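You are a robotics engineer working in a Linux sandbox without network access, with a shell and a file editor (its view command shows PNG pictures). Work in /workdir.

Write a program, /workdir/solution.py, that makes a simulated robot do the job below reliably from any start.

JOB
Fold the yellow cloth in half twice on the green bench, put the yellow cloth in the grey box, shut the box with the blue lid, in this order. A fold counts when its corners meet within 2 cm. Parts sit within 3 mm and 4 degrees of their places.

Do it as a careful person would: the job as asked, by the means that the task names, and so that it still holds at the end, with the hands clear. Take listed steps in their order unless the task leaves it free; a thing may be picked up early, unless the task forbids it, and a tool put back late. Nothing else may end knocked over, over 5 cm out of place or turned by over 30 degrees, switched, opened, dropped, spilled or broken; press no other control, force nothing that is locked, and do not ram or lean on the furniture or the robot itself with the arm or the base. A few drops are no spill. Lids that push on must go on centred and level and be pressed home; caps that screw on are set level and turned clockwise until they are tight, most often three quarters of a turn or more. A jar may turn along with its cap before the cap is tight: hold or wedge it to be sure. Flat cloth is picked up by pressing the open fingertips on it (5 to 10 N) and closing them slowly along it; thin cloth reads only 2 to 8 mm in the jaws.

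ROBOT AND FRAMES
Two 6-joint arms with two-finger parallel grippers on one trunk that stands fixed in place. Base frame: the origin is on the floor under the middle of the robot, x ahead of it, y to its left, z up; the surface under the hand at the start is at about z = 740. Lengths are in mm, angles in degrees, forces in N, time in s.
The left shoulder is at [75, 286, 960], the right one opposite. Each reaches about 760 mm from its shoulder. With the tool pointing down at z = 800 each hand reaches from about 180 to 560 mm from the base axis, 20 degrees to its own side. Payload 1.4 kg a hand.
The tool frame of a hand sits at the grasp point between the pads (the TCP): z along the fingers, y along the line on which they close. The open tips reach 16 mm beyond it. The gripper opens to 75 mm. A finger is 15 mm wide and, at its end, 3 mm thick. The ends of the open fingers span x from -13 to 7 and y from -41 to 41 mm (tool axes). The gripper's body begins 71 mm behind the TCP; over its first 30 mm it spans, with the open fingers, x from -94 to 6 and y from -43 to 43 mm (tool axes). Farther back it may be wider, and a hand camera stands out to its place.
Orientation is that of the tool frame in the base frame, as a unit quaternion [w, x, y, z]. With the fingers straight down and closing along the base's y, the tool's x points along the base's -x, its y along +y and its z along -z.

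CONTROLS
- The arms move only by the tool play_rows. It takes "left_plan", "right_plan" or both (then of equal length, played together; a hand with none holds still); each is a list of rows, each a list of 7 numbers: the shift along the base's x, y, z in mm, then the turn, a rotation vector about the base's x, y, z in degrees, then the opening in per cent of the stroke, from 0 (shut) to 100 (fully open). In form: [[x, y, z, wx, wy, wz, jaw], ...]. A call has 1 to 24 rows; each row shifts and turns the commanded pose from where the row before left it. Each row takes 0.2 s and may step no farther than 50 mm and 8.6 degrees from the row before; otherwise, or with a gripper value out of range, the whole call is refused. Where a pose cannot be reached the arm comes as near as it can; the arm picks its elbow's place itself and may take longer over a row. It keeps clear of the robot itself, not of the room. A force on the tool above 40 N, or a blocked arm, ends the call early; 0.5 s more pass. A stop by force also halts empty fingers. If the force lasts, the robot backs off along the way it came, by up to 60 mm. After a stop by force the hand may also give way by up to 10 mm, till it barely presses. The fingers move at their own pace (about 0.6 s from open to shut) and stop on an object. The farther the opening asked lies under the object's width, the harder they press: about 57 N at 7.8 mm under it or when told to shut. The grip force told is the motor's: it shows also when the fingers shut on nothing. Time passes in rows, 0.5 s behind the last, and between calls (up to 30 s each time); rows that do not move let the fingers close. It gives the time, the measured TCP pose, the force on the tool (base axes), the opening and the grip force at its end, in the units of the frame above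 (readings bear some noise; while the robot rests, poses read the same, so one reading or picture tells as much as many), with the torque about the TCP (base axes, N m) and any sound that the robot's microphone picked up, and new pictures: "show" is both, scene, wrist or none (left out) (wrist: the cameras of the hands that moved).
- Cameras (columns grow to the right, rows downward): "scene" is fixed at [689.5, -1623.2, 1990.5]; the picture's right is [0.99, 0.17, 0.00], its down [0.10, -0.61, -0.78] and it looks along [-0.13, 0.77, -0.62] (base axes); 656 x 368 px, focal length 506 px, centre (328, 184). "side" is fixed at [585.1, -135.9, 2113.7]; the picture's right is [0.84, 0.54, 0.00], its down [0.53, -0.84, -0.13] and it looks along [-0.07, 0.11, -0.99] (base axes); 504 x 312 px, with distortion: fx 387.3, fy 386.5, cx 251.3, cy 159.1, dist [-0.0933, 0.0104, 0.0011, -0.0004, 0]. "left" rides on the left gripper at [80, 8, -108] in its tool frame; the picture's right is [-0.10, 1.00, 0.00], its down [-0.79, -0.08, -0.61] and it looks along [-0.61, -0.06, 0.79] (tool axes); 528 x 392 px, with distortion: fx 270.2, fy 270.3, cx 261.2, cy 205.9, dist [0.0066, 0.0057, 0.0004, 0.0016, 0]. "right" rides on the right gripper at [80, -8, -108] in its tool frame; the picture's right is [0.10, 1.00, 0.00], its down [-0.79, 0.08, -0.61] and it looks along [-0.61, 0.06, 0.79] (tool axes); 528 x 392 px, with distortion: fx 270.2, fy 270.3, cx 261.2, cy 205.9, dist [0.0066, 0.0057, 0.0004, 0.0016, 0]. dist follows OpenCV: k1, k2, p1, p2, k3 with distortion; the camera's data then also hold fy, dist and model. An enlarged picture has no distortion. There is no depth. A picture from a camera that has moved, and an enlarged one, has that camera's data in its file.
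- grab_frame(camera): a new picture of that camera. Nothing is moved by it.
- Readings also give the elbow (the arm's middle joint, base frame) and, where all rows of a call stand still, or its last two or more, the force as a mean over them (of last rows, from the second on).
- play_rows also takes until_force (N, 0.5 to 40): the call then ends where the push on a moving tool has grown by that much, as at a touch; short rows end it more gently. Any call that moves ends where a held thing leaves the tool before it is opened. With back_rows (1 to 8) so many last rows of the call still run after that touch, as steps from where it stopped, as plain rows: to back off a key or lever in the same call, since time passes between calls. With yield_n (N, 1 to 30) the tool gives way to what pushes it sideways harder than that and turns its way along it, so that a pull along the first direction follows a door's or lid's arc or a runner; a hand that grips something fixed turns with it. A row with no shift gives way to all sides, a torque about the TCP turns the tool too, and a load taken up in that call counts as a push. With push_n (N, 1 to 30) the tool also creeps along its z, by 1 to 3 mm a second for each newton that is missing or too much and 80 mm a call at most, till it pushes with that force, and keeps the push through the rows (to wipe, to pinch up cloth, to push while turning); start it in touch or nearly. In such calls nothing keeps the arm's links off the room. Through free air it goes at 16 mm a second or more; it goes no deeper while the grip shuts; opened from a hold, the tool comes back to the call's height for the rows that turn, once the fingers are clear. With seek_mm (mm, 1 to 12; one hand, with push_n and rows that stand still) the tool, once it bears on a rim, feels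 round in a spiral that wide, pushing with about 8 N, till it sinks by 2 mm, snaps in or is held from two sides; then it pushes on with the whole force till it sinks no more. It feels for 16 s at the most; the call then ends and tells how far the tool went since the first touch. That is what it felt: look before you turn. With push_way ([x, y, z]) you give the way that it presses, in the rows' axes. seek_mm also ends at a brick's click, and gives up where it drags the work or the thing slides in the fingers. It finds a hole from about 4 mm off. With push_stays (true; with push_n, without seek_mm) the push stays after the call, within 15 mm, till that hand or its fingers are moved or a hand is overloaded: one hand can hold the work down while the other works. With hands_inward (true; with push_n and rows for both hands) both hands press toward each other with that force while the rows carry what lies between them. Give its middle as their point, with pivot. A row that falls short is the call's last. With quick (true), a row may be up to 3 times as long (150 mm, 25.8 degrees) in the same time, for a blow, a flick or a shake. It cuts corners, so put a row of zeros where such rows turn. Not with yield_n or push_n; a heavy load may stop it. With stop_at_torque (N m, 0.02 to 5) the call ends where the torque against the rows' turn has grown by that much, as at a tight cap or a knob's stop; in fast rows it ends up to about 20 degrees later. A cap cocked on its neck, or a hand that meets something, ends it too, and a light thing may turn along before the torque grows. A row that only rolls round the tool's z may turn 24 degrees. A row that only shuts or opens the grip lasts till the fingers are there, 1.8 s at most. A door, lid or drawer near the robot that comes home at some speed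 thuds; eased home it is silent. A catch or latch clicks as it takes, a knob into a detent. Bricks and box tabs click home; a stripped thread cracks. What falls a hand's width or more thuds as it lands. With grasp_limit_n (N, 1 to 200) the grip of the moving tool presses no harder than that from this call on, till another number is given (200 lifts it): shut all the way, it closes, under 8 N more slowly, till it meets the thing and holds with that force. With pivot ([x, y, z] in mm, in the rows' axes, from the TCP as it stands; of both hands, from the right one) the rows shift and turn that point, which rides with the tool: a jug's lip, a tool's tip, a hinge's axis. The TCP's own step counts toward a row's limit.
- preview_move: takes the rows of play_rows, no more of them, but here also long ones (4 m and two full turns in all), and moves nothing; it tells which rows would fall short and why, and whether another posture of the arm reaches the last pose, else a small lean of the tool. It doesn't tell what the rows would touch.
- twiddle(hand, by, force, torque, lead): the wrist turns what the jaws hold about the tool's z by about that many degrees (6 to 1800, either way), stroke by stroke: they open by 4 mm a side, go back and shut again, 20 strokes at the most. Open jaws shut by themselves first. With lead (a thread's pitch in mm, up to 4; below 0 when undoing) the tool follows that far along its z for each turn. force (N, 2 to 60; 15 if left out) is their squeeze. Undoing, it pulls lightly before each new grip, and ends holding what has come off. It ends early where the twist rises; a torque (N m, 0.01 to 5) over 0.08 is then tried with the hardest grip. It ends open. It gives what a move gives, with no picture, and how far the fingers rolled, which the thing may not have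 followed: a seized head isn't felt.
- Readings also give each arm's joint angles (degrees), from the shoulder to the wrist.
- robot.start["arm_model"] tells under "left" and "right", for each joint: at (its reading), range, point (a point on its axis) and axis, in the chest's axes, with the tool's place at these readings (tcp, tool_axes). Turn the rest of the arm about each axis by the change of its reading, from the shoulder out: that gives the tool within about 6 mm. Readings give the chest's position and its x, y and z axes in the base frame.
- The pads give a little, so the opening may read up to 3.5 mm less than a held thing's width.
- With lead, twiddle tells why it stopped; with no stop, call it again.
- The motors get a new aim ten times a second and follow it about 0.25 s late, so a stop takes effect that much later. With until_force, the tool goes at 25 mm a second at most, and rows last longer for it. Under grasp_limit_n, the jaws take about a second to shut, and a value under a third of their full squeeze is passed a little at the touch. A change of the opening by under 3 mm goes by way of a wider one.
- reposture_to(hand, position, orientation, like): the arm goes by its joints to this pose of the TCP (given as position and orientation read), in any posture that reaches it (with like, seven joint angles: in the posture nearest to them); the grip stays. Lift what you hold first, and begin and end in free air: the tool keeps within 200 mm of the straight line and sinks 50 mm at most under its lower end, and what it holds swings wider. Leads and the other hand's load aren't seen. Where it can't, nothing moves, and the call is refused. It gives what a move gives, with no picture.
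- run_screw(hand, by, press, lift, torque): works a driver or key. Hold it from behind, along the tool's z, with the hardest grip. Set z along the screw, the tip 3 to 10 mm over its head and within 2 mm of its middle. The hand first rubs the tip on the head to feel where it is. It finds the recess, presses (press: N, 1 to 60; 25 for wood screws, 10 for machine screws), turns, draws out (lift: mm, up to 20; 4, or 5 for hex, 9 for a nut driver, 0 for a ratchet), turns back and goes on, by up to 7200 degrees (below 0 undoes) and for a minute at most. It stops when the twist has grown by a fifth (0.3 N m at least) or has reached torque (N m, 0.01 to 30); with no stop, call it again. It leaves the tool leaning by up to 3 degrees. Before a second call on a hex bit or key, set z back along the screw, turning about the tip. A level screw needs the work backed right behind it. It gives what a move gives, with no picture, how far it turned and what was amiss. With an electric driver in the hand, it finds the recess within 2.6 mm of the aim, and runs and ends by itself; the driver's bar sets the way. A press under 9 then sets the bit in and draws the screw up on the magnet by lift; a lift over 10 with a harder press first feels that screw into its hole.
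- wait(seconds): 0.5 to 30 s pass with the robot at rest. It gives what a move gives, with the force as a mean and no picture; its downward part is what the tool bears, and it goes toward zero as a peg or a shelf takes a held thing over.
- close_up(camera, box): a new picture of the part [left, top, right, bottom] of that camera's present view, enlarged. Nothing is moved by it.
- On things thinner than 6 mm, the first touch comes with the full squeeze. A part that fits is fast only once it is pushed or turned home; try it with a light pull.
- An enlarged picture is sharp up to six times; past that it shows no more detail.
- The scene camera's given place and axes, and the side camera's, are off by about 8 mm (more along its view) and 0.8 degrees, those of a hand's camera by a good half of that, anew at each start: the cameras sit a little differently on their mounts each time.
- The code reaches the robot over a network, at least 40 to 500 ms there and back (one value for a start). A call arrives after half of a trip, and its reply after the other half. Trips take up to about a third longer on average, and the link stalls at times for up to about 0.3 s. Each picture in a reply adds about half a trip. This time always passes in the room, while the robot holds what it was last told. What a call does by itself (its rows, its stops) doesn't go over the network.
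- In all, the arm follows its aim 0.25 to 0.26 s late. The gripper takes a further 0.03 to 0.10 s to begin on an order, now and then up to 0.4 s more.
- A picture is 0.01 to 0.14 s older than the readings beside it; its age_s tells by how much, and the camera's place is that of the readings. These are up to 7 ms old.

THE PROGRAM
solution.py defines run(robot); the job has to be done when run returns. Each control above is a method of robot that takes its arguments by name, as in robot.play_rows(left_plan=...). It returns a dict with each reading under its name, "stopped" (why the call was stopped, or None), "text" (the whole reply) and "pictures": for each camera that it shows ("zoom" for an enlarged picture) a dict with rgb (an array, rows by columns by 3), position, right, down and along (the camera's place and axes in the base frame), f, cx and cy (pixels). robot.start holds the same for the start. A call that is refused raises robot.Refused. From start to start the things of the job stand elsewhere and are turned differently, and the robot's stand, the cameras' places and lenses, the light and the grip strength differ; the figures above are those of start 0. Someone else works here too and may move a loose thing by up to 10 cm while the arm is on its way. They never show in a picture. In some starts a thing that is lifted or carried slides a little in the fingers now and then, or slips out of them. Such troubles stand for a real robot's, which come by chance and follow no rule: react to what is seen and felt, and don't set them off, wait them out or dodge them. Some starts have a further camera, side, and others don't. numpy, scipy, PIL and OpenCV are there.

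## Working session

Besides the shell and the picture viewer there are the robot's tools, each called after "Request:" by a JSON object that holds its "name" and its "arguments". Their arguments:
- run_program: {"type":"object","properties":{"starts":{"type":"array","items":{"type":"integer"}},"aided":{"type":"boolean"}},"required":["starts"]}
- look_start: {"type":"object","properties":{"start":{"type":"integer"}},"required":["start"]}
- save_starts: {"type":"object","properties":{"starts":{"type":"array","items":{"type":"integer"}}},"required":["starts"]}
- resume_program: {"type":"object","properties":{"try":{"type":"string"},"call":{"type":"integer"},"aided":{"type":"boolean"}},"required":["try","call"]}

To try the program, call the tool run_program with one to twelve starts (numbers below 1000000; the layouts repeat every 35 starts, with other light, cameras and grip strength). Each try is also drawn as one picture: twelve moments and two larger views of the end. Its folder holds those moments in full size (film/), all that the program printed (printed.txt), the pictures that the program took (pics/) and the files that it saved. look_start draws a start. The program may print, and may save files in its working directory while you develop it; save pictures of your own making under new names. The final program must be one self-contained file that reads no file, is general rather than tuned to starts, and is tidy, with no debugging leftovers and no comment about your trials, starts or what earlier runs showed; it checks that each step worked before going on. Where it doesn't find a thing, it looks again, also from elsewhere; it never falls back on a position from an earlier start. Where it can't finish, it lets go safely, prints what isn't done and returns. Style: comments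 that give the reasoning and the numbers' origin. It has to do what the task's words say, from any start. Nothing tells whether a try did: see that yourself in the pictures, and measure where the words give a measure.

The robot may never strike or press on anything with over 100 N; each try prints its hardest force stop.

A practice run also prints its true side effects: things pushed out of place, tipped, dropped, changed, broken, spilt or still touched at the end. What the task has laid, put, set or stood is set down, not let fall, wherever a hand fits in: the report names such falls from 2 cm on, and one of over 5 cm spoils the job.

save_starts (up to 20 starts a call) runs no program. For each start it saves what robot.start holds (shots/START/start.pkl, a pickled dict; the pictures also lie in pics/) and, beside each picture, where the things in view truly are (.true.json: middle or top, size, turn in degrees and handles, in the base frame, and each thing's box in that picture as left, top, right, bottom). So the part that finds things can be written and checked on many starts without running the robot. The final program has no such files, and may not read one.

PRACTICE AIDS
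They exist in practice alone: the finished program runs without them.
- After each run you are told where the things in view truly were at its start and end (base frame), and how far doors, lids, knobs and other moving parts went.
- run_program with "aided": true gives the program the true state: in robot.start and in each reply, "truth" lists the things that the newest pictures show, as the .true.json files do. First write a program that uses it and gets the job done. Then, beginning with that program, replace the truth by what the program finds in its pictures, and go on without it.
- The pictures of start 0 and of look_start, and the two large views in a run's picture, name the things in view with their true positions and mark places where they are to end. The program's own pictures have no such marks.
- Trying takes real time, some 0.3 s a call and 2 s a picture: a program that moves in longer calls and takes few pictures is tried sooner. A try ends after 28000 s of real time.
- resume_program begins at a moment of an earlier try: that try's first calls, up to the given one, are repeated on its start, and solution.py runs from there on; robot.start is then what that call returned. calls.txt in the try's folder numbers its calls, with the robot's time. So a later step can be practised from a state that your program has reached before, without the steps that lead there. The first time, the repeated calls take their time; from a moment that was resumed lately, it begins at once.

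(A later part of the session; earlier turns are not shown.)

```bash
        self.spread = None  # How far apart the corners of the folded cloth were last seen.

    def play(self, commands, jaws=None, **options):
        """Plays one commanded TCP pose (and opening) per row; tells whether the hands got through."""
        count, done = len(next(iter(commands.values()))), 0
        while done < count:
            batch, plans = range(done, min(done + 24, count)), {}
            for arm, poses in commands.items():
                rows = plans[arm.name + "_plan"] = []
                for k in batch:
                    arm.jaw = arm.jaw if jaws is None else jaws[k]
                    step = np.r_[poses[k][0] - arm.command[0], turn_vector(poses[k][1] @ arm.command[1].T)]
                    step /= max(1.0, np.linalg.norm(step[:3]) / 49, np.linalg.norm(step[3:]) / 8.5)  # A row's limits.
                    rows.append([*step.tolist(), float(np.clip(100 * arm.jaw / STROKE, 0, 100))])
                    arm.command = arm.command[0] + step[:3], turn(step[3:]) @ arm.command[1]
            self.reply = self.robot.play_rows(**plans, **options)
            for arm in self.arms:
                arm.read(self.reply)
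            stopped, text, done = self.reply["stopped"] or "", self.reply["text"], batch.stop
            if not stopped and "out of reach" not in text:
                continue
            stop_note(self, commands)  #D
            # A row that falls a little short on the way does no harm, but the commanded pose is lost.
            lag = max(np.linalg.norm(arm.chain(arm.angles)[0] - arm.command[0]) for arm in commands)
            short = max(map(float, re.findall(r"short by ([\d.]+) mm", text)), default=0.0)
            far = short > 12 or (lag > 40 and not stopped)
            for arm in commands:
                if stopped or far or arm.name + " hand out of reach" in text:
                    arm.command, arm.adrift = arm.chain(arm.angles)[:2], True
            # Cloth that only settles in the jaws is also reported as having left them.
            row = re.search(r"row (\d+)", stopped)
            if row and "left the tool" in stopped and all(arm.width > EMPTY for arm in commands):
                done = batch.start + int(row.group(1))
            elif stopped or far:
                return False
        return True

    def follow(self, tracks, speed, jaw=None, **options):
        """Passes each arm's list of commanded TCP poses in step, at `speed` mm/s, easing in and out."""
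        tracks = {arm: [arm.command] + list(track) for arm, track in tracks.items()}
        rows = np.max([[max(np.linalg.norm(b[0] - a[0]) / (0.2 * speed),
                            np.linalg.norm(turn_vector(b[1] @ a[1].T)) / min(8.0, 0.1 * speed), 1e-6)
                        for a, b in zip(track, track[1:])] for track in tracks.values()], axis=0)
        marks = np.r_[0, np.cumsum(rows)]
        pace = np.ones(int(np.ceil(marks[-1])) + 1)
        pace[0] = pace[-1] = 0.5
        where = np.interp(np.cumsum(pace) / pace.sum() * marks[-1], marks, np.arange(len(marks)))
        legs = np.minimum(where.astype(int), len(rows) - 1)
        commands = {arm: [between(track[k], track[k + 1], w - k) for k, w in zip(legs, where)]
                    for arm, track in tracks.items()}
        return self.play(commands, None if jaw is None else [jaw] * len(where), **options)

    def move(self, stations, speed, jaw=None):
        """Takes the fingertips through the stations in straight lines."""
        if not self.follow({arm: [arm.order(*poses[arm]) for poses in stations] for arm in stations[0]}, speed, jaw):
            raise Trouble("a move was cut short")

    def swing(self, poses, jaw=None, speed=220.0):
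        """Goes through free air by the joints, which keeps them in range, never dipping under either end."""
        tracks = {}
        for arm, (tip, rot) in poses.items():
            arm.trim = np.zeros(6)
            goal = arm.aim(tip, rot)
            track = [arm.chain(arm.angles + t * (goal - arm.angles))[:2] for t in np.linspace(0, 1, 9)]
            floor = min(track[0][0][2], track[-1][0][2])
            tracks[arm] = [(place + UP * max(0.0, floor - place[2]), axes) for place, axes in track[1:]]
        if not self.follow(tracks, speed, jaw):
            return False
        for arm in poses:
            if arm.adrift:
                self.anchor(arm)
        return True

    def travel(self, poses, jaw=None):
        """A swing that has to arrive; where the robot got in its own way, it goes on from there."""
        for speed in (220.0, 150.0, 100.0):
            if self.swing(poses, jaw, speed):
                return
            if self.reply["stopped"]:
                break
        raise Trouble("a hand did not get to its place")

    def anchor(self, arm):
        """Rows are relative; one move to an absolute pose makes the commanded pose known again."""
        x, y, z, w = Rotation.from_matrix(arm.command[1]).as_quat()
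        try:
            self.reply = self.robot.reposture_to(hand=arm.name, position=arm.command[0].tolist(),
                                                 orientation=[w, x, y, z], like=self.reply[arm.name + "_joint angles"])
        except self.robot.Refused:
            return
        arm.read(self.reply)
        arm.adrift = False

    def allows(self, stations):
        """Asks the robot whether it would pass these stations clear of itself."""
        plans = {}
        for arm in stations[0]:
            if any(arm.solve(*poses[arm]) is None for poses in stations):
                return False
            track = [arm.command] + [arm.order(*poses[arm]) for poses in stations]
            jaw = min(100.0, 100 * arm.jaw / STROKE)
            plans[arm.name + "_plan"] = [[*(b[0] - a[0]).tolist(), *turn_vector(b[1] @ a[1].T).tolist(), jaw]
                                         for a, b in zip(track, track[1:])]
        return "fall short" not in self.robot.preview_move(**plans)["text"]

    def settle(self, poses, tolerance=1.0):
        """Friction stops the joints short; adds most of what each one misses to its command."""
        for _ in range(3):
            off = {arm: pose for arm, pose in poses.items()
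                   if np.linalg.norm((arm.tip() - pose[0]) * [1, 1, 0.5]) > tolerance
                   or np.linalg.norm(turn_vector(arm.pose()[1] @ pose[1].T)) > 0.5 * tolerance}
            if not off:
                break
            for arm, pose in off.items():
                arm.trim = np.clip(arm.trim + 0.8 * (arm.aim(*pose) - arm.angles), -2, 2)
            self.play({arm: [arm.order(*pose)] * 2 for arm, pose in off.items()})
        show(self, "settled", list(poses), poses)  #D

    def press(self, poses, force):
        """Lowers the fingertips on to what lies at the poses and bears down on it."""
        tracks = {arm: [arm.order(tip - UP, rot), arm.order(tip, rot, -force * UP)]
                  for arm, (tip, rot) in poses.items()}
        if not self.follow(tracks, 40.0):
            raise Trouble("the hand met something on its way down")

    def hold(self, arms, jaws):
        """Stands still, with one row for each opening."""
        return self.play({arm: [arm.command] * len(jaws) for arm in arms}, jaws)

    def home(self, arm):
        """A pose in front of the shoulder, clear of the other hand and of all that is on the bench."""
        return np.array([280.0, arm.side * 330.0, self.bench + 220]), hand_axes()

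    def look(self, arm):
        return View(self.robot.grab_frame(camera=arm.name)["pictures"][arm.name], arm)

    def look_fixed(self):
        return [View(self.robot.grab_frame(camera=name)["pictures"][name]) for name in self.fixed]

    def chart(self, views):
        """Brings the map of the free bench up to date as far as the views show it."""
        free, taken = False, False
        for view in views:
            pixels = view.pixels(GRID + UP * self.bench)
            free = free | view.at(view.green | view.yellow, pixels)
            taken = taken | view.at(view.blue | view.grey, pixels)
        self.free = np.where(free | taken, free, self.free.ravel()).reshape(self.free.shape)

    def room(self):
        """A function: how far points lie inside the free part of the bench (below 0: outside)."""
        free = ndimage.binary_closing(self.free, iterations=2)
        depth = CELL * (ndimage.distance_transform_edt(free) - ndimage.distance_transform_edt(~free))
        return lambda points: ndimage.map_coordinates(depth, ((points - GRID[0, 0])[:, :2] / CELL).T,
                                                      order=1, mode="nearest")

    def gap(self, points):
        """How near the points come to the box, the lid or its knob."""
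        least = np.inf
        for slab in (BOX, LID):
            pose = self.places[slab.name]
            if pose is not None:
                local = (points - pose[0]) @ pose[1]
                for half, top in ((slab.half, 0.0), (KNOB, slab.knob)):
                    out = np.c_[np.abs(local[:, :2]) - half, local[:, 2] - top]
                    distances = np.linalg.norm(np.maximum(out, 0), axis=1) + np.minimum(out.max(axis=1), 0)
                    least = min(least, distances.min())
        return least


E
cat > src/b_job.py <<'E'
# ----------------------------------------------------------------------------------------- looking

# Views for the calibration, mirrored for the two hands. They differ in distance, yaw and tilt so
# that each joint's error shows apart, and the near ones have cloth behind the fingertips.
# (target ahead of the cloth's middle, target to the hand's side, distance, yaw, tilt, ahead)
SURVEY = [(0, 120, 380, -10, 0, 18), (0, 120, 330, -95, 0, 20), (60, 130, 260, 45, -10, 15),
          (40, 90, 230, -25, 20, 31), (-90, 160, 260, -50, 0, 15)]
SEARCH = [(400, 150), (600, 150), (400, 400), (600, 400)]  # Mirrored, these views cover the bench.


def view_from(rig, goals):
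    """Takes the hands to their viewpoints, where there are any, lets them come to rest and looks."""
    goals = {arm: goal for arm, goal in goals.items() if goal is not None}
    if goals:
        jaw = min(arm.jaw if arm.holds() else STROKE for arm in goals)
        rig.swing(goals, jaw)
        rig.hold(list(goals), [jaw])
    return [rig.look(arm) for arm in goals]


def search(rig, finder):
    """Looks all over the bench, first with the fixed cameras, till the finder gives something."""
    views = rig.look_fixed()
    for x, y in SEARCH:
        found = finder(views)
        if found is not None:
            return found
        views += view_from(rig, {arm: viewpoint(arm, np.array([x, arm.side * y, rig.bench]), 400, 0)
                                 for arm in rig.arms})
    return finder(views)


def map_bench(rig, views, least):
    """Notes the free bench, and the box and the lid where they show with this score."""
    rig.chart(views)
    for slab in (BOX, LID):
        rig.places[slab.name] = spot_slab(views, slab, rig.bench + slab.top, least) or rig.places[slab.name]


def survey(rig):
    """Finds the flat cloth, calibrates the arms on it and gives its outline."""
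    for _ in range(3):
        corners = search(rig, lambda views: find_cloth(views, rig.bench))
        if corners is None:
            raise Trouble("the cloth is not to be seen")
        views = []
        for forward, outward, distance, yaw, tilt, ahead in SURVEY:
            views += view_from(rig, {arm: viewpoint(arm, corners.mean(axis=0) + [forward, arm.side * outward, 0],
                                                    distance, arm.side * yaw, tilt, ahead) for arm in rig.arms})
        corners = find_cloth(views, rig.bench)
        if corners is None or len({view.arm for view in views}) < 2:
            continue
        sheet, agreed = calibrate(rig.arms, views, corners)
        if agreed:
            rig.bench = sheet.middle[2]
            for view in views:
                view.place, view.axes = view.arm.camera(view.angles)
            map_bench(rig, views, 0.25)
            rig.places["cloth"], rig.size = sheet.middle, sheet.lengths.mean()
            return sheet
        for arm in rig.arms:
            arm.errors = ERROR_MEAN.copy()
    raise Trouble("the pictures of the cloth do not agree")


def inspect(rig):
    """The cloth's outline as both hands see it from above; looks again if it lies off the middle."""
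    for _ in range(3):
        middle = rig.places["cloth"]
        views = view_from(rig, {arm: viewpoint(arm, middle + [0, arm.side * 120, 0], 350, -65 * arm.side, ahead=19)
                                for arm in rig.arms})
        map_bench(rig, views, 0.45)
        corners = find_cloth(views, rig.bench)
        if corners is None:
            corners = search(rig, lambda views: find_cloth(views, rig.bench))
            if corners is None:
                break
            rig.places["cloth"] = corners.mean(axis=0)
            continue
        sheet = trace_sheet(views, corners, 10.0)  # A crease stands about 10 mm high.
        rig.places["cloth"] = sheet.middle
        note("inspect", np.round(sheet.corners[:, :2]).tolist(), sheet.lengths, sheet.warp()); draw(rig, views, sheet, "inspect")  #D
        if np.linalg.norm(sheet.middle - middle) < 50:
            return sheet
    raise Trouble("the cloth is not to be seen")


def locate(rig, slab, arm):
    """The pose of the box or lid as one hand's camera sees it from above, and that view."""
    for _ in range(4):
        guess = rig.places[slab.name] or search(rig, lambda views: spot_slab(views, slab, rig.bench + slab.top))
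        if guess is None:
            break
        views = view_from(rig, {arm: viewpoint(arm, guess[0], 310, 0, -10, 21)})
        for view in views: keep(view.rgb, "locate")  #D
        pose = rig.places[slab.name] = spot_slab(views, slab, guess[0][2]) if views else None
        if pose is not None and np.linalg.norm(pose[0] - guess[0]) < 40:
            pose, sides = trace_slab(views, slab, pose, [10, 10, 1.5, 0.2, 0.2, 5])
            if sides >= 3:
                rig.chart(views)
                rig.places[slab.name] = pose
                return pose, views[0]
    raise Trouble(f"the {slab.name} is not to be seen")


def lies_still(views, sheet):
    """Whether the cloth is still there: no bench shows just inside its outline."""
    points = np.array([sheet.on_edge(k, share) - 9 * sheet.normals[k] + 2 * UP
                       for k in range(4) for share in np.linspace(0.1, 0.9, 9)])
    return sum(view.at(view.green, view.pixels(points)).sum() for view in views) < 3


def flaps(rig, arm, inward, way):
    """How far the cloth reaches to either side of a hand's pinch, where its end is in sight.

    It is measured along a line that passes the fingers at the offset `inward`."""
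    start = arm.tip() * [1, 1, 0] + UP * (rig.bench + 2) + inward
    view, steps, lengths = rig.look(arm), np.arange(40, 200, 1.0), []
    for sign in (-1, 1):
        pixels = view.pixels(start + np.outer(steps, sign * way))
        cloth = np.nonzero(view.at(view.yellow, pixels))[0]
        if len(cloth) and view.at(view.green, pixels[cloth[-1]:cloth[-1] + 12]).any():
            lengths.append(steps[cloth[-1]])
    return lengths


def edge_shift(view, point, inward, half, height):
    """How far inward of a point the cloth's outline passes, or None where it is not seen there."""
    seen = view.on_level(view.cloth_border(1), point[2] + height) - point
    seen = seen[(np.abs(seen @ np.cross(UP, inward)) < half) & (np.abs(seen @ inward) < 16)]
    return np.median(seen @ inward) if len(seen) >= 8 else None


def loose_corners(rig, arm, near, ahead, tilt=0.0):
    """The packet's loose corners round the point `near`, as far as they show, the top one first.

    The camera looks from the packet's open side, from where the layers' edges stand out."""
    goal = viewpoint(arm, near, 200, max(-115, bearing(near - arm.base) - 100), tilt, 18)
    if goal is None:
        raise Trouble("the corners of the cloth are out of sight")
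    view = view_from(rig, {arm: goal, **{other: rig.home(other) for other in rig.arms if other is not arm}})[0]
    steps, axes = np.arange(-50, 50, 0.25), np.array([ahead, np.cross(UP, ahead)])
    grid = near + np.stack(np.meshgrid(steps, steps), -1) @ axes
    pixels = np.clip(view.pixels(grid), 0, view.rgb.shape[1::-1])
    window = np.r_[pixels.min(axis=0), pixels.max(axis=0)].round().astype(int).tolist()
    zoom = View(rig.robot.close_up(camera=arm.name, box=window)["pictures"]["zoom"], arm)
    flat = cv2.remap(zoom.rgb, np.float32(zoom.pixels(grid).reshape(*grid.shape[:2], 2)), None,
                     cv2.INTER_LINEAR, borderMode=cv2.BORDER_REPLICATE)
    corners = layer_corners(flat, steps)
    tips_picture(flat, corners)  #D
    if corners is None:
        raise Trouble("the corners of the cloth are not where they were")
    return near + corners @ axes


E
cat > src/c_cloth.py <<'E'
# --------------------------------------------------------------------------------- handling cloth

def pair(rig, middle, angle, span, tilts, lean=0.0):
    """Both hands facing each other across `span`, their jaws closing along the heading `angle`.

    Each hand's body overhangs its fingertips by 98 mm towards the other, so `tilts` swings the
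    bodies apart. `lean` tips both about the line between them."""
    across = heading(angle + 90)
    return {arm: (middle + arm.side * span / 2 * across, turn(-lean * across) @ hand_axes(angle - 90 * arm.side, tilt))
            for arm, tilt in zip(rig.arms, tilts)}


def in_reach(poses, spare):
    """Whether the poses would still be in reach if they lay `spare` farther out or nearer in."""
    return all(arm.reaches(tip + 8 * UP + spare * way, rot, 4.0)
               for arm, (tip, rot) in poses.items() for way in (unit((tip - arm.base) * [1, 1, 0]), -AHEAD))


def ramp(start, end):
    """Openings for closing or spreading the fingers on cloth: 6 mm a row at most, then a pause."""
    return list(np.linspace(start, end, 2 + int(abs(end - start) / 6))[1:]) + [end, end]


def pinch(rig, grips, opening):
    """Shuts the pressing fingers slowly; where they stall on the way, presses less and shuts again."""
    rig.hold(list(grips), ramp(opening, 0))
    opening = max(arm.width for arm in grips)
    if opening > 14:
        note("stalled", [arm.width for arm in grips])  #D
        rig.move([shifted(grips, 2 * UP)], 40)
        rig.hold(list(grips), ramp(opening, 0))


def relax(rig, grips, speed):
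    """Stops pressing, and drops the trim, which was good only on this spot."""
    for arm in grips:
        arm.trim = np.zeros(6)
    rig.move([grips], speed)


def part(rig, poses):
    """Takes facing hands up and away from each other."""
    rig.move([raised({arm: (tip + 40 * rot[:, 0] * [1, 1, 0], rot) for arm, (tip, rot) in poses.items()}, 70)], 70)


def unpinch(rig, grips, opening, force):
    """Undoes a pinch of both hands: fingers that open while they press spread the cloth out again."""
    rig.press(grips, force)
    rig.hold(list(grips), ramp(0, min(opening + 8, STROKE)))
    rig.move([grips, raised(grips, 30)], 70)
    part(rig, shifted(grips, 30 * UP))


def carry(rig, stations, speed):
    rig.move([eased(poses) for poses in stations], speed)
    show(rig, "carry", list(stations[0]), stations[-1])  #D
    if min(arm.width for arm in stations[0]) < EMPTY:
        raise Trouble("the cloth slipped out of the fingers")


def open_along(rig, stations, jaws):
    """Opens the fingers while the hands move, one station and one opening to a row."""
    stations = [eased(poses) for poses in stations]
    rig.play({arm: [arm.order(*poses[arm]) for poses in stations] for arm in stations[0]}, jaws)
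    return stations[-1]


def slide(rig, stations, force):
    """Slides the cloth over the bench under the fingertips, which grip it better than the bench does.

    A push of 0.7 times the load along the way makes up for the friction that holds the soft arm back."""
    stations = [eased(poses) for poses in stations]
    rig.travel(raised(stations[0], 80), 20)
    rig.move([raised(stations[0], 7)], 70)
    rig.press(stations[0], force)
    rig.follow({arm: [arm.order(*b[arm], force * (0.7 * unit(b[arm][0] - a[arm][0]) - UP))
                      for a, b in zip(stations, stations[1:])] for arm in stations[0]}, 50)
    show(rig, "dragged", list(stations[0]), stations[-1])  #D
    rig.move([stations[-1], raised(stations[-1], 80)], 70)


# --------------------------------------------------------------------------- placing the flat cloth

def turns_needed(sheet):
    """How many quarter turns anticlockwise bring the cloth the best way round for folding.

    The cloth is not cut true: opposite edges are bowed the same way, by some 6 mm. The second
    pinch takes up more of the outer layers than of the inner, and the warp gives some of that
    back when it points ahead and to the left. Cloth with no warp is folded as it lies."""
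    warp = sheet.warp()
    if np.linalg.norm(warp) < 2:
        return 0
    return round((bearing(sheet.ahead()) + 45 - bearing(warp)) / 90) % 4


def sheet_site(rig, sheet):
    """A place in reach of both hands, near the cloth, where its corners can swing round freely."""
    room, radius = rig.room(), rig.size / math.sqrt(2)
    ring = np.array([radius * heading(angle) for angle in range(0, 360, 6)])
    sites = [np.array([x, y, rig.bench]) for x in range(390, 490, 10) for y in range(-120, 125, 5)
             if x >= min(460, sheet.middle[0] - 50)]
    return min(sites, key=lambda site: 2 * max(0, radius + 5 - rig.gap(site[None]))
               + 0.5 * max(0, -room(site + ring).min()) + 0.1 * np.linalg.norm(site - sheet.middle))


def draw_near(rig, sheet, site):
    """Draws the cloth to the site by its near edge: cloth can be pulled, but not pushed."""
    near = sheet.facing(-AHEAD)
    poses = {arm: (sheet.on_edge(near, 0.5 - 0.37 * arm.side) - 15 * sheet.normals[near] + UP, hand_axes())
             for arm in rig.arms}
    rig.places["cloth"] = site
    slide(rig, [shifted(poses, t * (site - sheet.middle)) for t in np.linspace(0, 1, 6)], 5)


def turn_sheet(rig, sheet):
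    """Gives the cloth a quarter turn like a steering wheel, squaring and centring it on the way."""
    site = sheet_site(rig, sheet)
    note("spin site", site)  #D
    if sheet.middle[0] - site[0] > 50:
        draw_near(rig, sheet, site)
        return
    yaw, radius, stations = bearing(sheet.ahead()), rig.size / 2 - 16, []
    for t in np.linspace(0, 1, 13):
        middle = sheet.middle + min(1, 3 * t) * (site - sheet.middle) + UP
        angle = (1 - t) * yaw + (t - 0.5) * 90
        stations.append({arm: (middle + arm.side * radius * heading(angle + 90), hand_axes(angle)) for arm in rig.arms})
    rig.places["cloth"], rig.turns = site, rig.turns - 1
    slide(rig, stations, 4)


# ------------------------------------------------------------------- first fold: sheet into strip

SHEET_PINCH = 36  # Gathers a tuft 18 mm high: enough for the pads, and little enough to stay centred.
STRIP_DRAG = 30  # How far the strip is drawn on once it lies, to pull its lower half straight.
STRIP_PUSH = 15  # How far the rear fingers then nudge the crease on, so that it lies down forward.


def strip_laying(rig, site, angle, span):
    """Stations that lay the hanging cloth down round the site, crease first along the heading `angle`.

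    The hem touches down first; the hands then sink as fast as they advance, so the cloth unrolls."""
    way, drop = heading(angle), rig.size / 2 - 3
    end = site + way * (drop - rig.size / 4)
    # (short of the end, height, lean)
    path = [(drop + STRIP_DRAG + 10, drop + 15, 0), (drop + STRIP_DRAG - 5, drop - 8, -6),
            (STRIP_DRAG + 20, 30, -10), (STRIP_DRAG, 20, -10), (0, 16, -10)]
    return [pair(rig, end - back * way + high * UP, angle, span, (10, 10), lean) for back, high, lean in path]


def strip_site(rig):
    """Where, and along which heading, to lay the strip.

    The two creases cross at right angles, and the pair of hands can turn by about 45 degrees either
    way; so the strip goes down on the slant. It should lie on free bench, and the hands must reach
    it, clear of box and lid, both now and for the second fold."""
    room, size, sites = rig.room(), rig.size, []
    for angle in (-40, -45, -50):
        way, across = heading(angle), heading(angle + 90)
        swept = np.array([a * way + b * across for a in (-size / 4 - STRIP_DRAG, -size / 4, 0, size / 4)
                          for b in np.linspace(-size / 2, size / 2, 9)])
        for x in range(380, 510, 10):
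            for y in range(-100, 110, 10):
                site = np.array([x, y, rig.bench])
                grips = pair(rig, site + UP, angle + 90, size / 2 - 15, (33, 15))
                if in_reach(grips, 12):
                    cost = (1.5 * max(0, 12 - room(site + swept[9:]).min()) + 2 * max(0, 12 - rig.gap(site + swept))
                            + 20 * max(0, 15 - rig.gap(hull([grips], STROKE)))
                            + 0.5 * abs(angle + 45) + 0.1 * math.hypot(x - 410, y - 10))
                    sites.append((cost, site, angle))
    # Checking a whole path is slow, so it is done only till twenty good ones are found.
    plans = []
    for cost, site, angle in sorted(sites, key=lambda choice: choice[0]):
        path = strip_laying(rig, site, angle, size - 16)
        path.append(shifted(path[-1], 30 * heading(angle) - 10 * UP))
        strain = max(arm.ease(*pose)[1] for poses in (path[0], path[-1]) for arm, pose in poses.items())
        if strain < np.inf:
            path = [eased(poses) for poses in path]
            gap = rig.gap(hull(path, 30))
            if gap > 0:
                plans.append((cost + 0.5 * strain + 20 * max(0, 12 - gap), site, angle, path))
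        if sum(plan[0] < cost + 25 for plan in plans) >= 20:
            break
    for _, site, angle, path in sorted(plans, key=lambda plan: plan[0]):
        if rig.allows(path):
            note("strip site", _, site, angle)  #D
            return site, angle
    raise Trouble("there is no room to lay the cloth")


def sheet_line(sheet):
    """The first crease, between points 12 mm inside the left and right edges: middle, heading, span."""
    left = sheet.facing(heading(90))
    ends = [sheet.on_edge(k) - 12 * sheet.normals[k] for k in (left, (left + 2) % 4)]
    line = ends[0] - ends[1]
    return (ends[0] + ends[1]) / 2 + UP, bearing(line) - 90, np.linalg.norm(line)


def pinch_sheet(rig, sheet, tilts):
    """Pinches the middles of the left and right edges, from a hover above them; gives the crease."""
    views = [rig.look(arm) for arm in rig.arms]
    if not lies_still(views, sheet):
        raise Trouble("the cloth has been moved")
    # Seen from nearly the posture of the pinch, what is left of the arms' errors cancels.
    sheet = trace_sheet(views, sheet.corners, 1.5)
    middle, angle, span = sheet_line(sheet)
    grips = pair(rig, middle, angle, span, tilts)
    rig.move([raised(grips, 60), shifted(grips, 7 * UP)], 80)
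    rig.settle(shifted(grips, 7 * UP))
    if not lies_still([rig.look(arm) for arm in rig.arms], sheet):
        raise Trouble("the cloth has been moved")
    rig.press(grips, 7)
    pinch(rig, grips, SHEET_PINCH)
    rig.pinches += 1
    # Each half should have given half of the tuft. Where one gave all of it, the crease is off the
    # middle and worth one more pinch; after that the cloth is no longer smooth enough to tell.
    lengths = [length for arm in rig.arms
               for length in flaps(rig, arm, -14 * arm.side * heading(angle + 90), heading(angle))]
    lopsided = rig.pinches == 1 and min(lengths, default=np.inf) < rig.size / 2 - SHEET_PINCH
    note("extent", lengths, [arm.width for arm in rig.arms])  #D
    if lopsided or not all(EMPTY < arm.width < 10 for arm in rig.arms):
        unpinch(rig, grips, SHEET_PINCH, 7)
        raise Trouble("the fingers did not get the middle of the cloth")
    relax(rig, grips, 80)
    return middle, angle, span


def fold_sheet(rig, sheet):
    middle, angle, span = sheet_line(sheet)
    tilts = next((np.array(tilts, float) for tilts in ((15, 15), (24, 15), (15, 24), (24, 24))
                  if in_reach(pair(rig, middle, angle, span, tilts), 4)), None)
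    if tilts is None:
        draw_near(rig, sheet, sheet_site(rig, sheet))
        return
    rig.travel(raised(pair(rig, middle, angle, span + 40, tilts), 100), SHEET_PINCH)
    site, final = strip_site(rig)
    middle, angle, span = pinch_sheet(rig, sheet, tilts)
    span = max(span + 8, rig.size - 20)  # The soft arms turn 8 mm too much into a light pull on the crease.
    path = strip_laying(rig, site, final, span)
    over = np.mean([tip for tip, _ in path[0].values()], axis=0)
    top = over[2] - middle[2]
    carry(rig, [pair(rig, middle + high * UP, angle, span, tilts) for high in (15, 60, 100, top)], 70)
    start = middle + top * UP
    # The way over is arched, so that the hem clears the lid's knob and the box's rim.
    carry(rig, [pair(rig, start + t * (over - start) + 35 * math.sin(math.pi * t) ** 0.5 * UP,
                     angle + t * (final - angle), span, tilts + t * (10 - tilts))
                for t in (0.15, 0.5, 0.85)] + path[:1], 90)
    rig.places["cloth"] = site
    carry(rig, path[1:], 50)
    # The hands move on by half of what they open: the rear fingers stand still and push nothing back.
    way, jaws = heading(final), [5, 10, 16, 24, 30]
    open_along(rig, [shifted(path[-1], way * jaw / 2) for jaw in jaws], jaws)
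    end = shifted(path[-1], way * (jaws[-1] / 2 + STRIP_PUSH) - 6 * UP)
    rig.move([eased(end), raised(end, 22), raised(end, 70)], 60)


# ----------------------------------------------------------------- second fold: strip into packet

# The left hand pinches the strip's open edge, the right hand its spine (the first crease).
# The upper layer is gathered sooner than the lower, so a wide pinch leaves their corners uneven,
# and one under about 55 mm misses the lower layer. The narrow one is tried first.
EDGE_PINCHES = (58, 70)
STRIP_INSETS = (10, 11)  # Half a finger's width and 3 mm to spare.
STRIP_ALONG = (-2, 0)  # The left pinch goes a little towards the near end, where the upper layer is longer.
STRIP_YAWS = (8, 10)  # The cloth creases a little on the bias; jaws turned against it lay the halves square.
PACKET_TILTS = (26, 26)  # With 24 degrees the two hands would meet at a span of 112 mm; it is about 125.
PACKET_DRAG = 70  # Four layers need a longer draw than two to lie straight.


def packet_laying(rig, site, span):
    """Stations that lay the hanging strip down round the site, crease first, towards the robot.

    The hands lean back by up to 45 degrees, as far as their bodies clear the bench, so that the
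    crease comes out of the jaws nearly lying."""
    drop = rig.size / 2 - 32  # Less what is in the jaws.
    end = site - AHEAD * (drop - rig.size / 4)
    # (short of the end, height, lean)
    path = [(drop + PACKET_DRAG + 10, drop + 12, 22), (drop + PACKET_DRAG - 30, drop - 14, 26),
            (PACKET_DRAG - 5, 34, 45), (PACKET_DRAG - 30, 22, 45), (0, 16, 45)]
    return [pair(rig, end + [back, DIAG * (high > 50), high], 0, span, PACKET_TILTS, lean) for back, high, lean in path]  #D
    return [pair(rig, end + back * AHEAD + high * UP, 0, span, PACKET_TILTS, lean) for back, high, lean in path]


def packet_site(rig):
    """Free bench beside the box, with 150 mm between the two for the right hand."""
    room, box, quarter = rig.room(), rig.places["box"][0], rig.size / 4
    swept = np.array([[a, b, 0] for a in (-quarter, 0, quarter, quarter + PACKET_DRAG)
                      for b in (-quarter, 0, quarter + 10)])
    wanted = np.array([np.clip(box[0], 440, 460), max(-30, box[1] + BOX.half + 150 + quarter), rig.bench])
    sites = [wanted + [x, y, 0] for x in range(-30, 40, 10) for y in range(-40, 70, 10)]
    sites.sort(key=lambda site: 3 * max(0, 20 - room(site + swept).min()) + np.linalg.norm(site - wanted))
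    for site in sites:
        path = [eased(poses) for poses in packet_laying(rig, site, 2 * quarter - 30)]
        if rig.gap(hull(path, 30)) > 10 and rig.allows(path):
            note("packet site", site, site - wanted)  #D
            return site
    raise Trouble("there is no room to lay the cloth")


def strip_ends(rig, strip):
    """For each hand its end of the second crease, and the way from the spine to the open edge."""
    edge = strip.facing(heading(135))
    out = unit(strip.normals[edge] - strip.normals[edge - 2])
    centre = (strip.on_edge(edge - 1) + strip.on_edge(edge - 3)) / 2
    return {arm: centre + out * ((strip.on_edge(k) - centre) @ out) + along * np.cross(out, UP)
            for arm, k, along in zip(rig.arms, (edge, edge - 2), STRIP_ALONG)}, out


def strip_tilts(ends, right):
    """Tilts that keep the hands apart. At 30 and 12 degrees they meet at a span of 122 mm, turned
    hands sooner; with 9 mm to spare, each degree more on both gives 4 mm."""
    edge, spine = ends.values()
    span = np.linalg.norm(edge - spine) - sum(STRIP_INSETS)
    return np.array([30, right]) + max(0.0, 131 + 0.5 * sum(STRIP_YAWS) - span) / 4


def strip_grips(rig, ends, insets, high, right_tilt=12):
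    edge, spine = ends.values()
    out = unit(edge - spine)
    a, b = edge - insets[0] * out, spine + insets[1] * out
    poses = pair(rig, (a + b) / 2 + high * UP, bearing(out) - 90, (a - b) @ out, strip_tilts(ends, right_tilt))
    return eased({arm: (tip, turn(-yaw * UP) @ rot) for (arm, (tip, rot)), yaw in zip(poses.items(), STRIP_YAWS)})


def pinch_strip(rig, ends, out):
    """Pinches both layers at both ends of the second crease; gives the grips."""
    left, right = rig.arms
    near = strip_grips(rig, ends, (-6, -4), 26)
    rig.move([near], 80)
    rig.settle(near, 2)
    for arm, inward in ((left, -out), (right, out)):
        shift = edge_shift(rig.look(arm), ends[arm], inward, 40, 1)
        note("edge again", arm.name, shift)  #D
        if shift is None and arm is left:
            raise Trouble("the cloth has been moved")
        # The rounded spine touches the bench about 5 mm inside its outline.
        ends[arm] = ends[arm] + (5.0 if shift is None else shift) * inward
    grips = strip_grips(rig, ends, STRIP_INSETS, 1)
    edge, spine = {left: grips[left]}, {right: grips[right]}
    rig.move([shifted(grips, 9 * UP)], 60)
    rig.hold([left], [EDGE_PINCHES[0]] * 2)
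    rig.settle(shifted(grips, 9 * UP))
    rig.press(edge, 4)
    rig.press(spine, 6)
    # At the spine the layers are joined and rise together. Lifting that tuft by 25 mm runs a ridge
    # of both layers across to the left fingers, which alone would gather only the upper one.
    pinch(rig, spine, STROKE)
    right.trim = np.zeros(6)
    span = np.linalg.norm(grips[left][0] - grips[right][0])
    slack = span - math.sqrt(span ** 2 - (STROKE / 2) ** 2 - 25 ** 2)
    rig.move([{right: strip_grips(rig, ends, (0, STRIP_INSETS[1] + inward), high, tilt)[right]}
              for inward, high, tilt in ((3, 1, 14), (slack, 25, 22))], 40)
    for opening in EDGE_PINCHES:
        if left.jaw < opening:
            rig.hold([left], ramp(0, opening))
        pinch(rig, edge, opening)
        # A layer that was missed has not been drawn in, and still reaches nearly to its full length.
        lengths = flaps(rig, left, -30 * out, np.cross(out, UP))
        note("extents", lengths, left.width, right.width)  #D
        if all(1.5 < arm.width < 14 for arm in rig.arms) and max(lengths, default=0) < rig.size / 2 - 14:
            relax(rig, edge, 40)
            return grips
    unpinch(rig, grips, STROKE, 6)
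    raise Trouble("the fingers did not get both layers")


def fold_strip(rig, strip):
    if rig.places["box"] is None:
        locate(rig, BOX, rig.right)
    ends, out = strip_ends(rig, strip)
    rig.travel(strip_grips(rig, ends, (-10, -10), 70), STROKE)
    site = packet_site(rig)
    a, b = (tip for tip, _ in pinch_strip(rig, ends, out).values())
    middle, angle, span = (a + b) / 2, bearing(out) - 90, np.linalg.norm(a - b)
    path = packet_laying(rig, site, span)
    over = np.mean([tip for tip, _ in path[0].values()], axis=0)
    top = over[2] - middle[2]
    rise = (30, strip_tilts(ends, 22)), (60, PACKET_TILTS), (100, PACKET_TILTS), (top, PACKET_TILTS)
    carry(rig, [pair(rig, middle + high * UP, angle, span, tilts) for high, tilts in rise], 70)
    start = middle + top * UP
    carry(rig, [pair(rig, start + t * (over - start) + 25 * math.sin(math.pi * t) ** 0.5 * UP,
                     (1 - t) * angle, span, PACKET_TILTS, t * 22) for t in (0.15, 0.5, 0.85)] + path[:1], 90)
    rig.places["cloth"] = site
    carry(rig, path[1:], 50)
    # The fingers slide out along their own length and open as they go, so the cloth stays behind.
    rig.hold(rig.arms, [5, 10, 16, 16])
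    backs, jaws = (5, 12, 20, 28, 36, 44, 50, 50), (18, 22, 28, 36, 44, 52, 56, 56)
    part(rig, open_along(rig, [{arm: (tip - back * rot[:, 2], rot) for arm, (tip, rot) in eased(path[-1]).items()}
                               for back in backs], jaws))


# ------------------------------------------------------------------------------ evening the corners

CORNERS_MEET = 20.0  # The task's measure of a fold.
TOP_PINCH = 33  # Under about 30 mm a pinch raises nothing, from about 38 mm more than one layer.
TOP_SPOT = (30, 28)  # Behind and inside the top corner: both fingers stand on the top layer alone.


def draw_top(rig, corner, ahead, pull, opening):
    """Pinches the top layer near its corner and draws it forward; gives the width that it pinched."""
    spot = corner - TOP_SPOT[0] * ahead - TOP_SPOT[1] * np.cross(UP, ahead)
    # The layer is tied along the spine, so its corner swings a little inward as it comes forward.
    way, rot = turn(-10 * UP) @ ahead, hand_axes(bearing(ahead), 12)
    farthest = spot + (pull + 4) * way + 14 * UP
    arm = min(rig.arms, key=lambda arm: arm.ease(farthest, rot)[1])
    grip = end = {arm: (spot, arm.ease(farthest, rot)[0])}
    rig.travel({other: rig.home(other) for other in rig.arms if other is not arm})
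    rig.travel(raised(grip, 70), opening)
    rig.move([shifted(grip, 14 * UP)], 70)
    rig.settle(shifted(grip, 14 * UP), 2)
    rig.press(grip, TOP_FORCE)
    pinch(rig, grip, opening)
    width = arm.width
    note("top", arm.name, opening, pull, width)  #D
    if EMPTY < width < 4.5:  # One layer, doubled, reads 2 to 3 mm.
        end = shifted(grip, pull * way)
        rig.move([shifted(grip, 12 * UP), shifted(end, 12 * UP + 4 * way)], 30)
        rig.press(end, TOP_FORCE)
    if width > EMPTY:
        rig.hold([arm], ramp(0, opening + 4))
    rig.move([shifted(end, 10 * UP), raised(end, 70)], 60)
    return width


def even_corners(rig, packet):
    """Measures how the four corners meet, and draws the top one up to the others where it lags.

    The top layer goes round the outside of the second crease, and so tends to end short."""
    ahead, opening = packet.ahead(), TOP_PINCH
    outward = turn(45 * UP) @ ahead
    near = max(packet.corners, key=lambda corner: corner @ outward) - 12 * outward + 3 * UP
    for tries_left in range(4, -1, -1):
        corners = loose_corners(rig, rig.left, near, ahead)
        gaps = np.linalg.norm(corners[:, None] - corners, axis=-1)
        rig.spread, lag = gaps.max(), ((corners - corners[0]) @ ahead).max()
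        # 4 mm are kept in hand for the error of the measurement; a lag of under 8 is not worth a pinch.
        if gaps[0].max() < CORNERS_MEET - 4 or lag < 8 or not tries_left:
            return
        width = draw_top(rig, corners[0], ahead, min(lag - 2, 35), opening)
        opening += 3 * (int(width < EMPTY) - int(width > 4.5))


def folds(rig, sheet):
    """How often the cloth is halved, by the lengths of its outline."""
    sides = (sheet.lengths[:2] + sheet.lengths[2:]) / 2 / rig.size
    if not all(0.38 < side < 0.63 or side > 0.8 for side in sides):
        raise Trouble("the cloth lies crumpled")
    return int((sides < 0.63).sum())


def fold(rig):
    if rig.size is None:
        sheet = survey(rig)
        rig.turns = turns_needed(sheet)
        note("turns", rig.turns, sheet.warp())  #D
    else:
        sheet = inspect(rig)
    count = folds(rig, sheet)
    if count == 2:
        even_corners(rig, sheet)
        stage(rig, 2, sheet)  #D
    elif count == 1:
        fold_strip(rig, sheet)
    elif rig.turns:
        turn_sheet(rig, sheet)
    else:
        fold_sheet(rig, sheet)
    return count == 2


# ------------------------------------------------------------------------------------ into the box

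PACKET_PINCH = 50  # From 6 mm outside the spine to 44 mm inside it, where all four layers lie.
PACKET_TILT = 15  # Keeps the hand's body well over the box's rim.


def spine_grip(arm, pin, inward, jaw, high=0.0):
    """The pose with the inner finger at `pin`, rolled so that the outer one stands 4 mm lower, on the bench."""
    roll = math.degrees(math.asin(4 / max(jaw, 28)))
    rot = turn(roll * np.cross(inward, UP)) @ hand_axes(bearing(inward) - 90, PACKET_TILT)
    return eased({arm: (pin - jaw / 2 * inward + high * UP, rot)})


def take_packet(rig, packet):
    """Grips the packet by its spine, so that no layer can fall open; gives the grip and the way inward.

    The inner finger pins all the layers and stands still while the outer one sweeps the spine up."""
    arm, inward = rig.right, np.cross(UP, packet.ahead())
    spine = packet.middle + inward * ((packet.on_edge(packet.facing(-inward)) - packet.middle) @ inward)
    pin = spine + (PACKET_PINCH - 6) * inward + 2 * UP
    rig.travel({**spine_grip(arm, pin, inward, PACKET_PINCH, 70), rig.left: rig.home(rig.left)}, STROKE)
    near = spine_grip(arm, pin - 8 * inward, inward, PACKET_PINCH, 32)
    rig.move([near], 70)
    rig.settle(near, 2)
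    view = rig.look(arm)
    shift = edge_shift(view, spine, inward, 25, 2)
    note("edge again", shift)  #D
    if shift is None and edge_shift(view, spine, inward, 70, 2) is None:
        raise Trouble("the cloth has been moved")
    pin = pin + (shift or 0.0) * inward
    near = spine_grip(arm, pin, inward, PACKET_PINCH, 16)
    rig.move([near], 60, PACKET_PINCH)
    rig.settle(near)
    rig.press(spine_grip(arm, pin, inward, PACKET_PINCH), 5)
    jaws = list(np.linspace(PACKET_PINCH, 0, 12)[1:]) + [0, 0]
    track = [spine_grip(arm, pin - DRAW * (1 - jaw / PACKET_PINCH) * inward, inward, max(jaw, 8)) for jaw in jaws]
    rig.play({arm: [arm.order(*poses[arm], 2 * inward - 5 * UP) for poses in track]}, jaws)
    note("gather", arm.width, (arm.tip() - pin) @ inward)  #D
    relax(rig, track[-1], 60)
    if not 2 < arm.width < 20:
        raise Trouble("the fingers did not get the cloth")
    return track[-1][arm][0], inward


def box_trail(rig, box):
    """Fingertip places that trail the packet in over the box's left wall, and the hand's yaw.

    The hem passes over the rim, and the layers come to lie as they did on the bench. The grip is
    about 35 mm from the spine, so ending 42 mm right of the middle centres the packet."""
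    yaw = wrap(bearing(box[1][:, 0]), 90)
    left = heading(yaw + 90)
    end = box[0] * [1, 1, 0] + (rig.bench + 4) * UP - 42 * left  # The box's floor is 4 mm thick.
    # (short of the end, height)
    path = (190, 120), (152, 100), (95, 78), (45, 45), (15, 24), (0, 14)
    return [end + back * left + high * UP for back, high in path], yaw


def pack(rig, packet, box):
    arm = rig.right

    def hang(places, yaws):
        return [{arm: (place, hand_axes(yaw, PACKET_TILT))} for place, yaw in zip(places, yaws)]

    grip, inward = take_packet(rig, packet)
    places, final = box_trail(rig, box)
    yaw, shares = bearing(inward) - 90, np.array([0.25, 0.5, 0.75, 1.0])
    # Rising a little towards the hem peels the packet off the bench instead of dragging it.
    rise = [grip + up * UP + along * inward for up, along in ((15, 0), (70, 10), (places[0][2] - grip[2] + 4, 30))]
    carry(rig, hang(rise, [yaw] * 3), 70)
    carry(rig, hang(rise[-1] + np.outer(shares, places[0] - rise[-1]), yaw + shares * (final - yaw)), 80)
    # A wall or two show past the hanging cloth: enough to tell whether the box is still there.
    seen, sides = trace_slab([rig.look(arm)], BOX, box, [10, 10, 1.5, 0.2, 0.2, 5])
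    if FAKE: sides = 0  #D
    if sides == 0 or np.linalg.norm(seen[0] - box[0]) > 15:
        places, final = box_trail(rig, locate(rig, BOX, arm)[0])
        carry(rig, hang([places[0] + 60 * UP], [final]), 80)
    rig.places["cloth"] = rig.places["box"][0] - BOX.top * UP
    stations = hang(places, [final] * len(places))
    carry(rig, stations, 50)
    # The inner finger stands still while the outer one lets the spine down.
    jaws = [10, 15, 20, 26, 32, 36, 36]
    end = open_along(rig, [shifted(stations[-1], (jaw - 8) / 2 * heading(final - 90) - 4 * UP) for jaw in jaws], jaws)
    rig.move([raised(end, 40), raised(end, 80)], 60)


def tuck(rig, box, over):
    """Draws in cloth that lies over the rim, with a fingertip on the cloth inside."""
    arm = rig.right
    side = box[1] @ np.r_[np.clip(over[:2], -52, 52), 0]  # Any farther out, the hand would meet the wall.
    start = {arm: ((box[0] + side) * [1, 1, 0] + UP * (rig.bench + 10), hand_axes(0, PACKET_TILT))}
    end = shifted(start, -40 * unit(side))
    rig.travel(raised(start, 90), 0)
    rig.move([eased(start)], 50)
    rig.follow({arm: [arm.order(*eased(poses)[arm], -3 * UP) for poses in (start, end)]}, 30)
    rig.move([raised(end, 10), raised(end, 90)], 60)


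def stow(rig):
    box, view = locate(rig, BOX, rig.right)
    rows, columns = np.nonzero(ndimage.binary_opening(view.yellow, iterations=2))
    seen = (view.on_level(np.c_[columns, rows], box[0][2]) - box[0]) @ box[1]
    out = np.abs(seen[:, :2]).max(axis=1) - (BOX.half - 3)  # From the inner face of the wall.
    note("in box", (out < 0).sum(), ((out > 0) & (out < 43)).sum(), out[out < 43].max() if (out < 43).any() else None)  #D
    if (out < 0).sum() < 2000:  # The packet fills over 10000 pixels from here.
        pack(rig, inspect(rig), box)
        stage(rig, 4, None)  #D
        return False
    over = seen[(out > 0) & (out < 43)]
    if len(over) > 15:
        tuck(rig, box, over.mean(axis=0))
    return len(over) <= 15


E
cat > src/d_lid.py <<'E'
# ----------------------------------------------------------------------------------------- the lid

def knob_grip(lid, yaw, tilt):
    """The pose with the pads' ends round the knob, a little above its middle."""
    rot = turn(np.degrees(np.cross(UP, lid[1][:, 2]))) @ hand_axes(yaw, tilt)
    return lid[0] + 14.5 * lid[1][:, 2] + rot @ (TIP - [-1, 0, 7]), rot


def on_knob(arm):
    return abs(arm.width - 2 * KNOB) < 10


def carried(pose, start, goal):
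    """Where a pose gets to if it rides along with a body that goes from `start` to `goal`."""
    change = goal[1] @ start[1].T
    return goal[0] + change @ (pose[0] - start[0]), change @ pose[1]


def plan_lid(arm, lid, goal, square):
    """The most upright grip (yaw, tilt) that reaches both the lid and the goal, in any of its four turns.

    Gives that grip and the goal so turned, or None twice. For the box the grip must be `square`
    to the lid and fairly upright; for passing the lid along the bench any will do."""
    best = np.inf, None, None
    own = wrap(bearing(lid[1][:, 0]), 90)
    for yaw in (own + np.arange(-90, 91, 90) if square else np.arange(-90, 91, 15)):
        for tilt in range(5, 30 if square else 55, 5):
            grip = knob_grip(lid, yaw, tilt)
            for quarter in range(4):
                end = goal[0], turn(UP * 90 * quarter) @ goal[1]
                twist = abs(wrap(bearing(end[1][:, 0]) - bearing(lid[1][:, 0])))
                cost = tilt + 0.1 * twist + 0.1 * abs(yaw)
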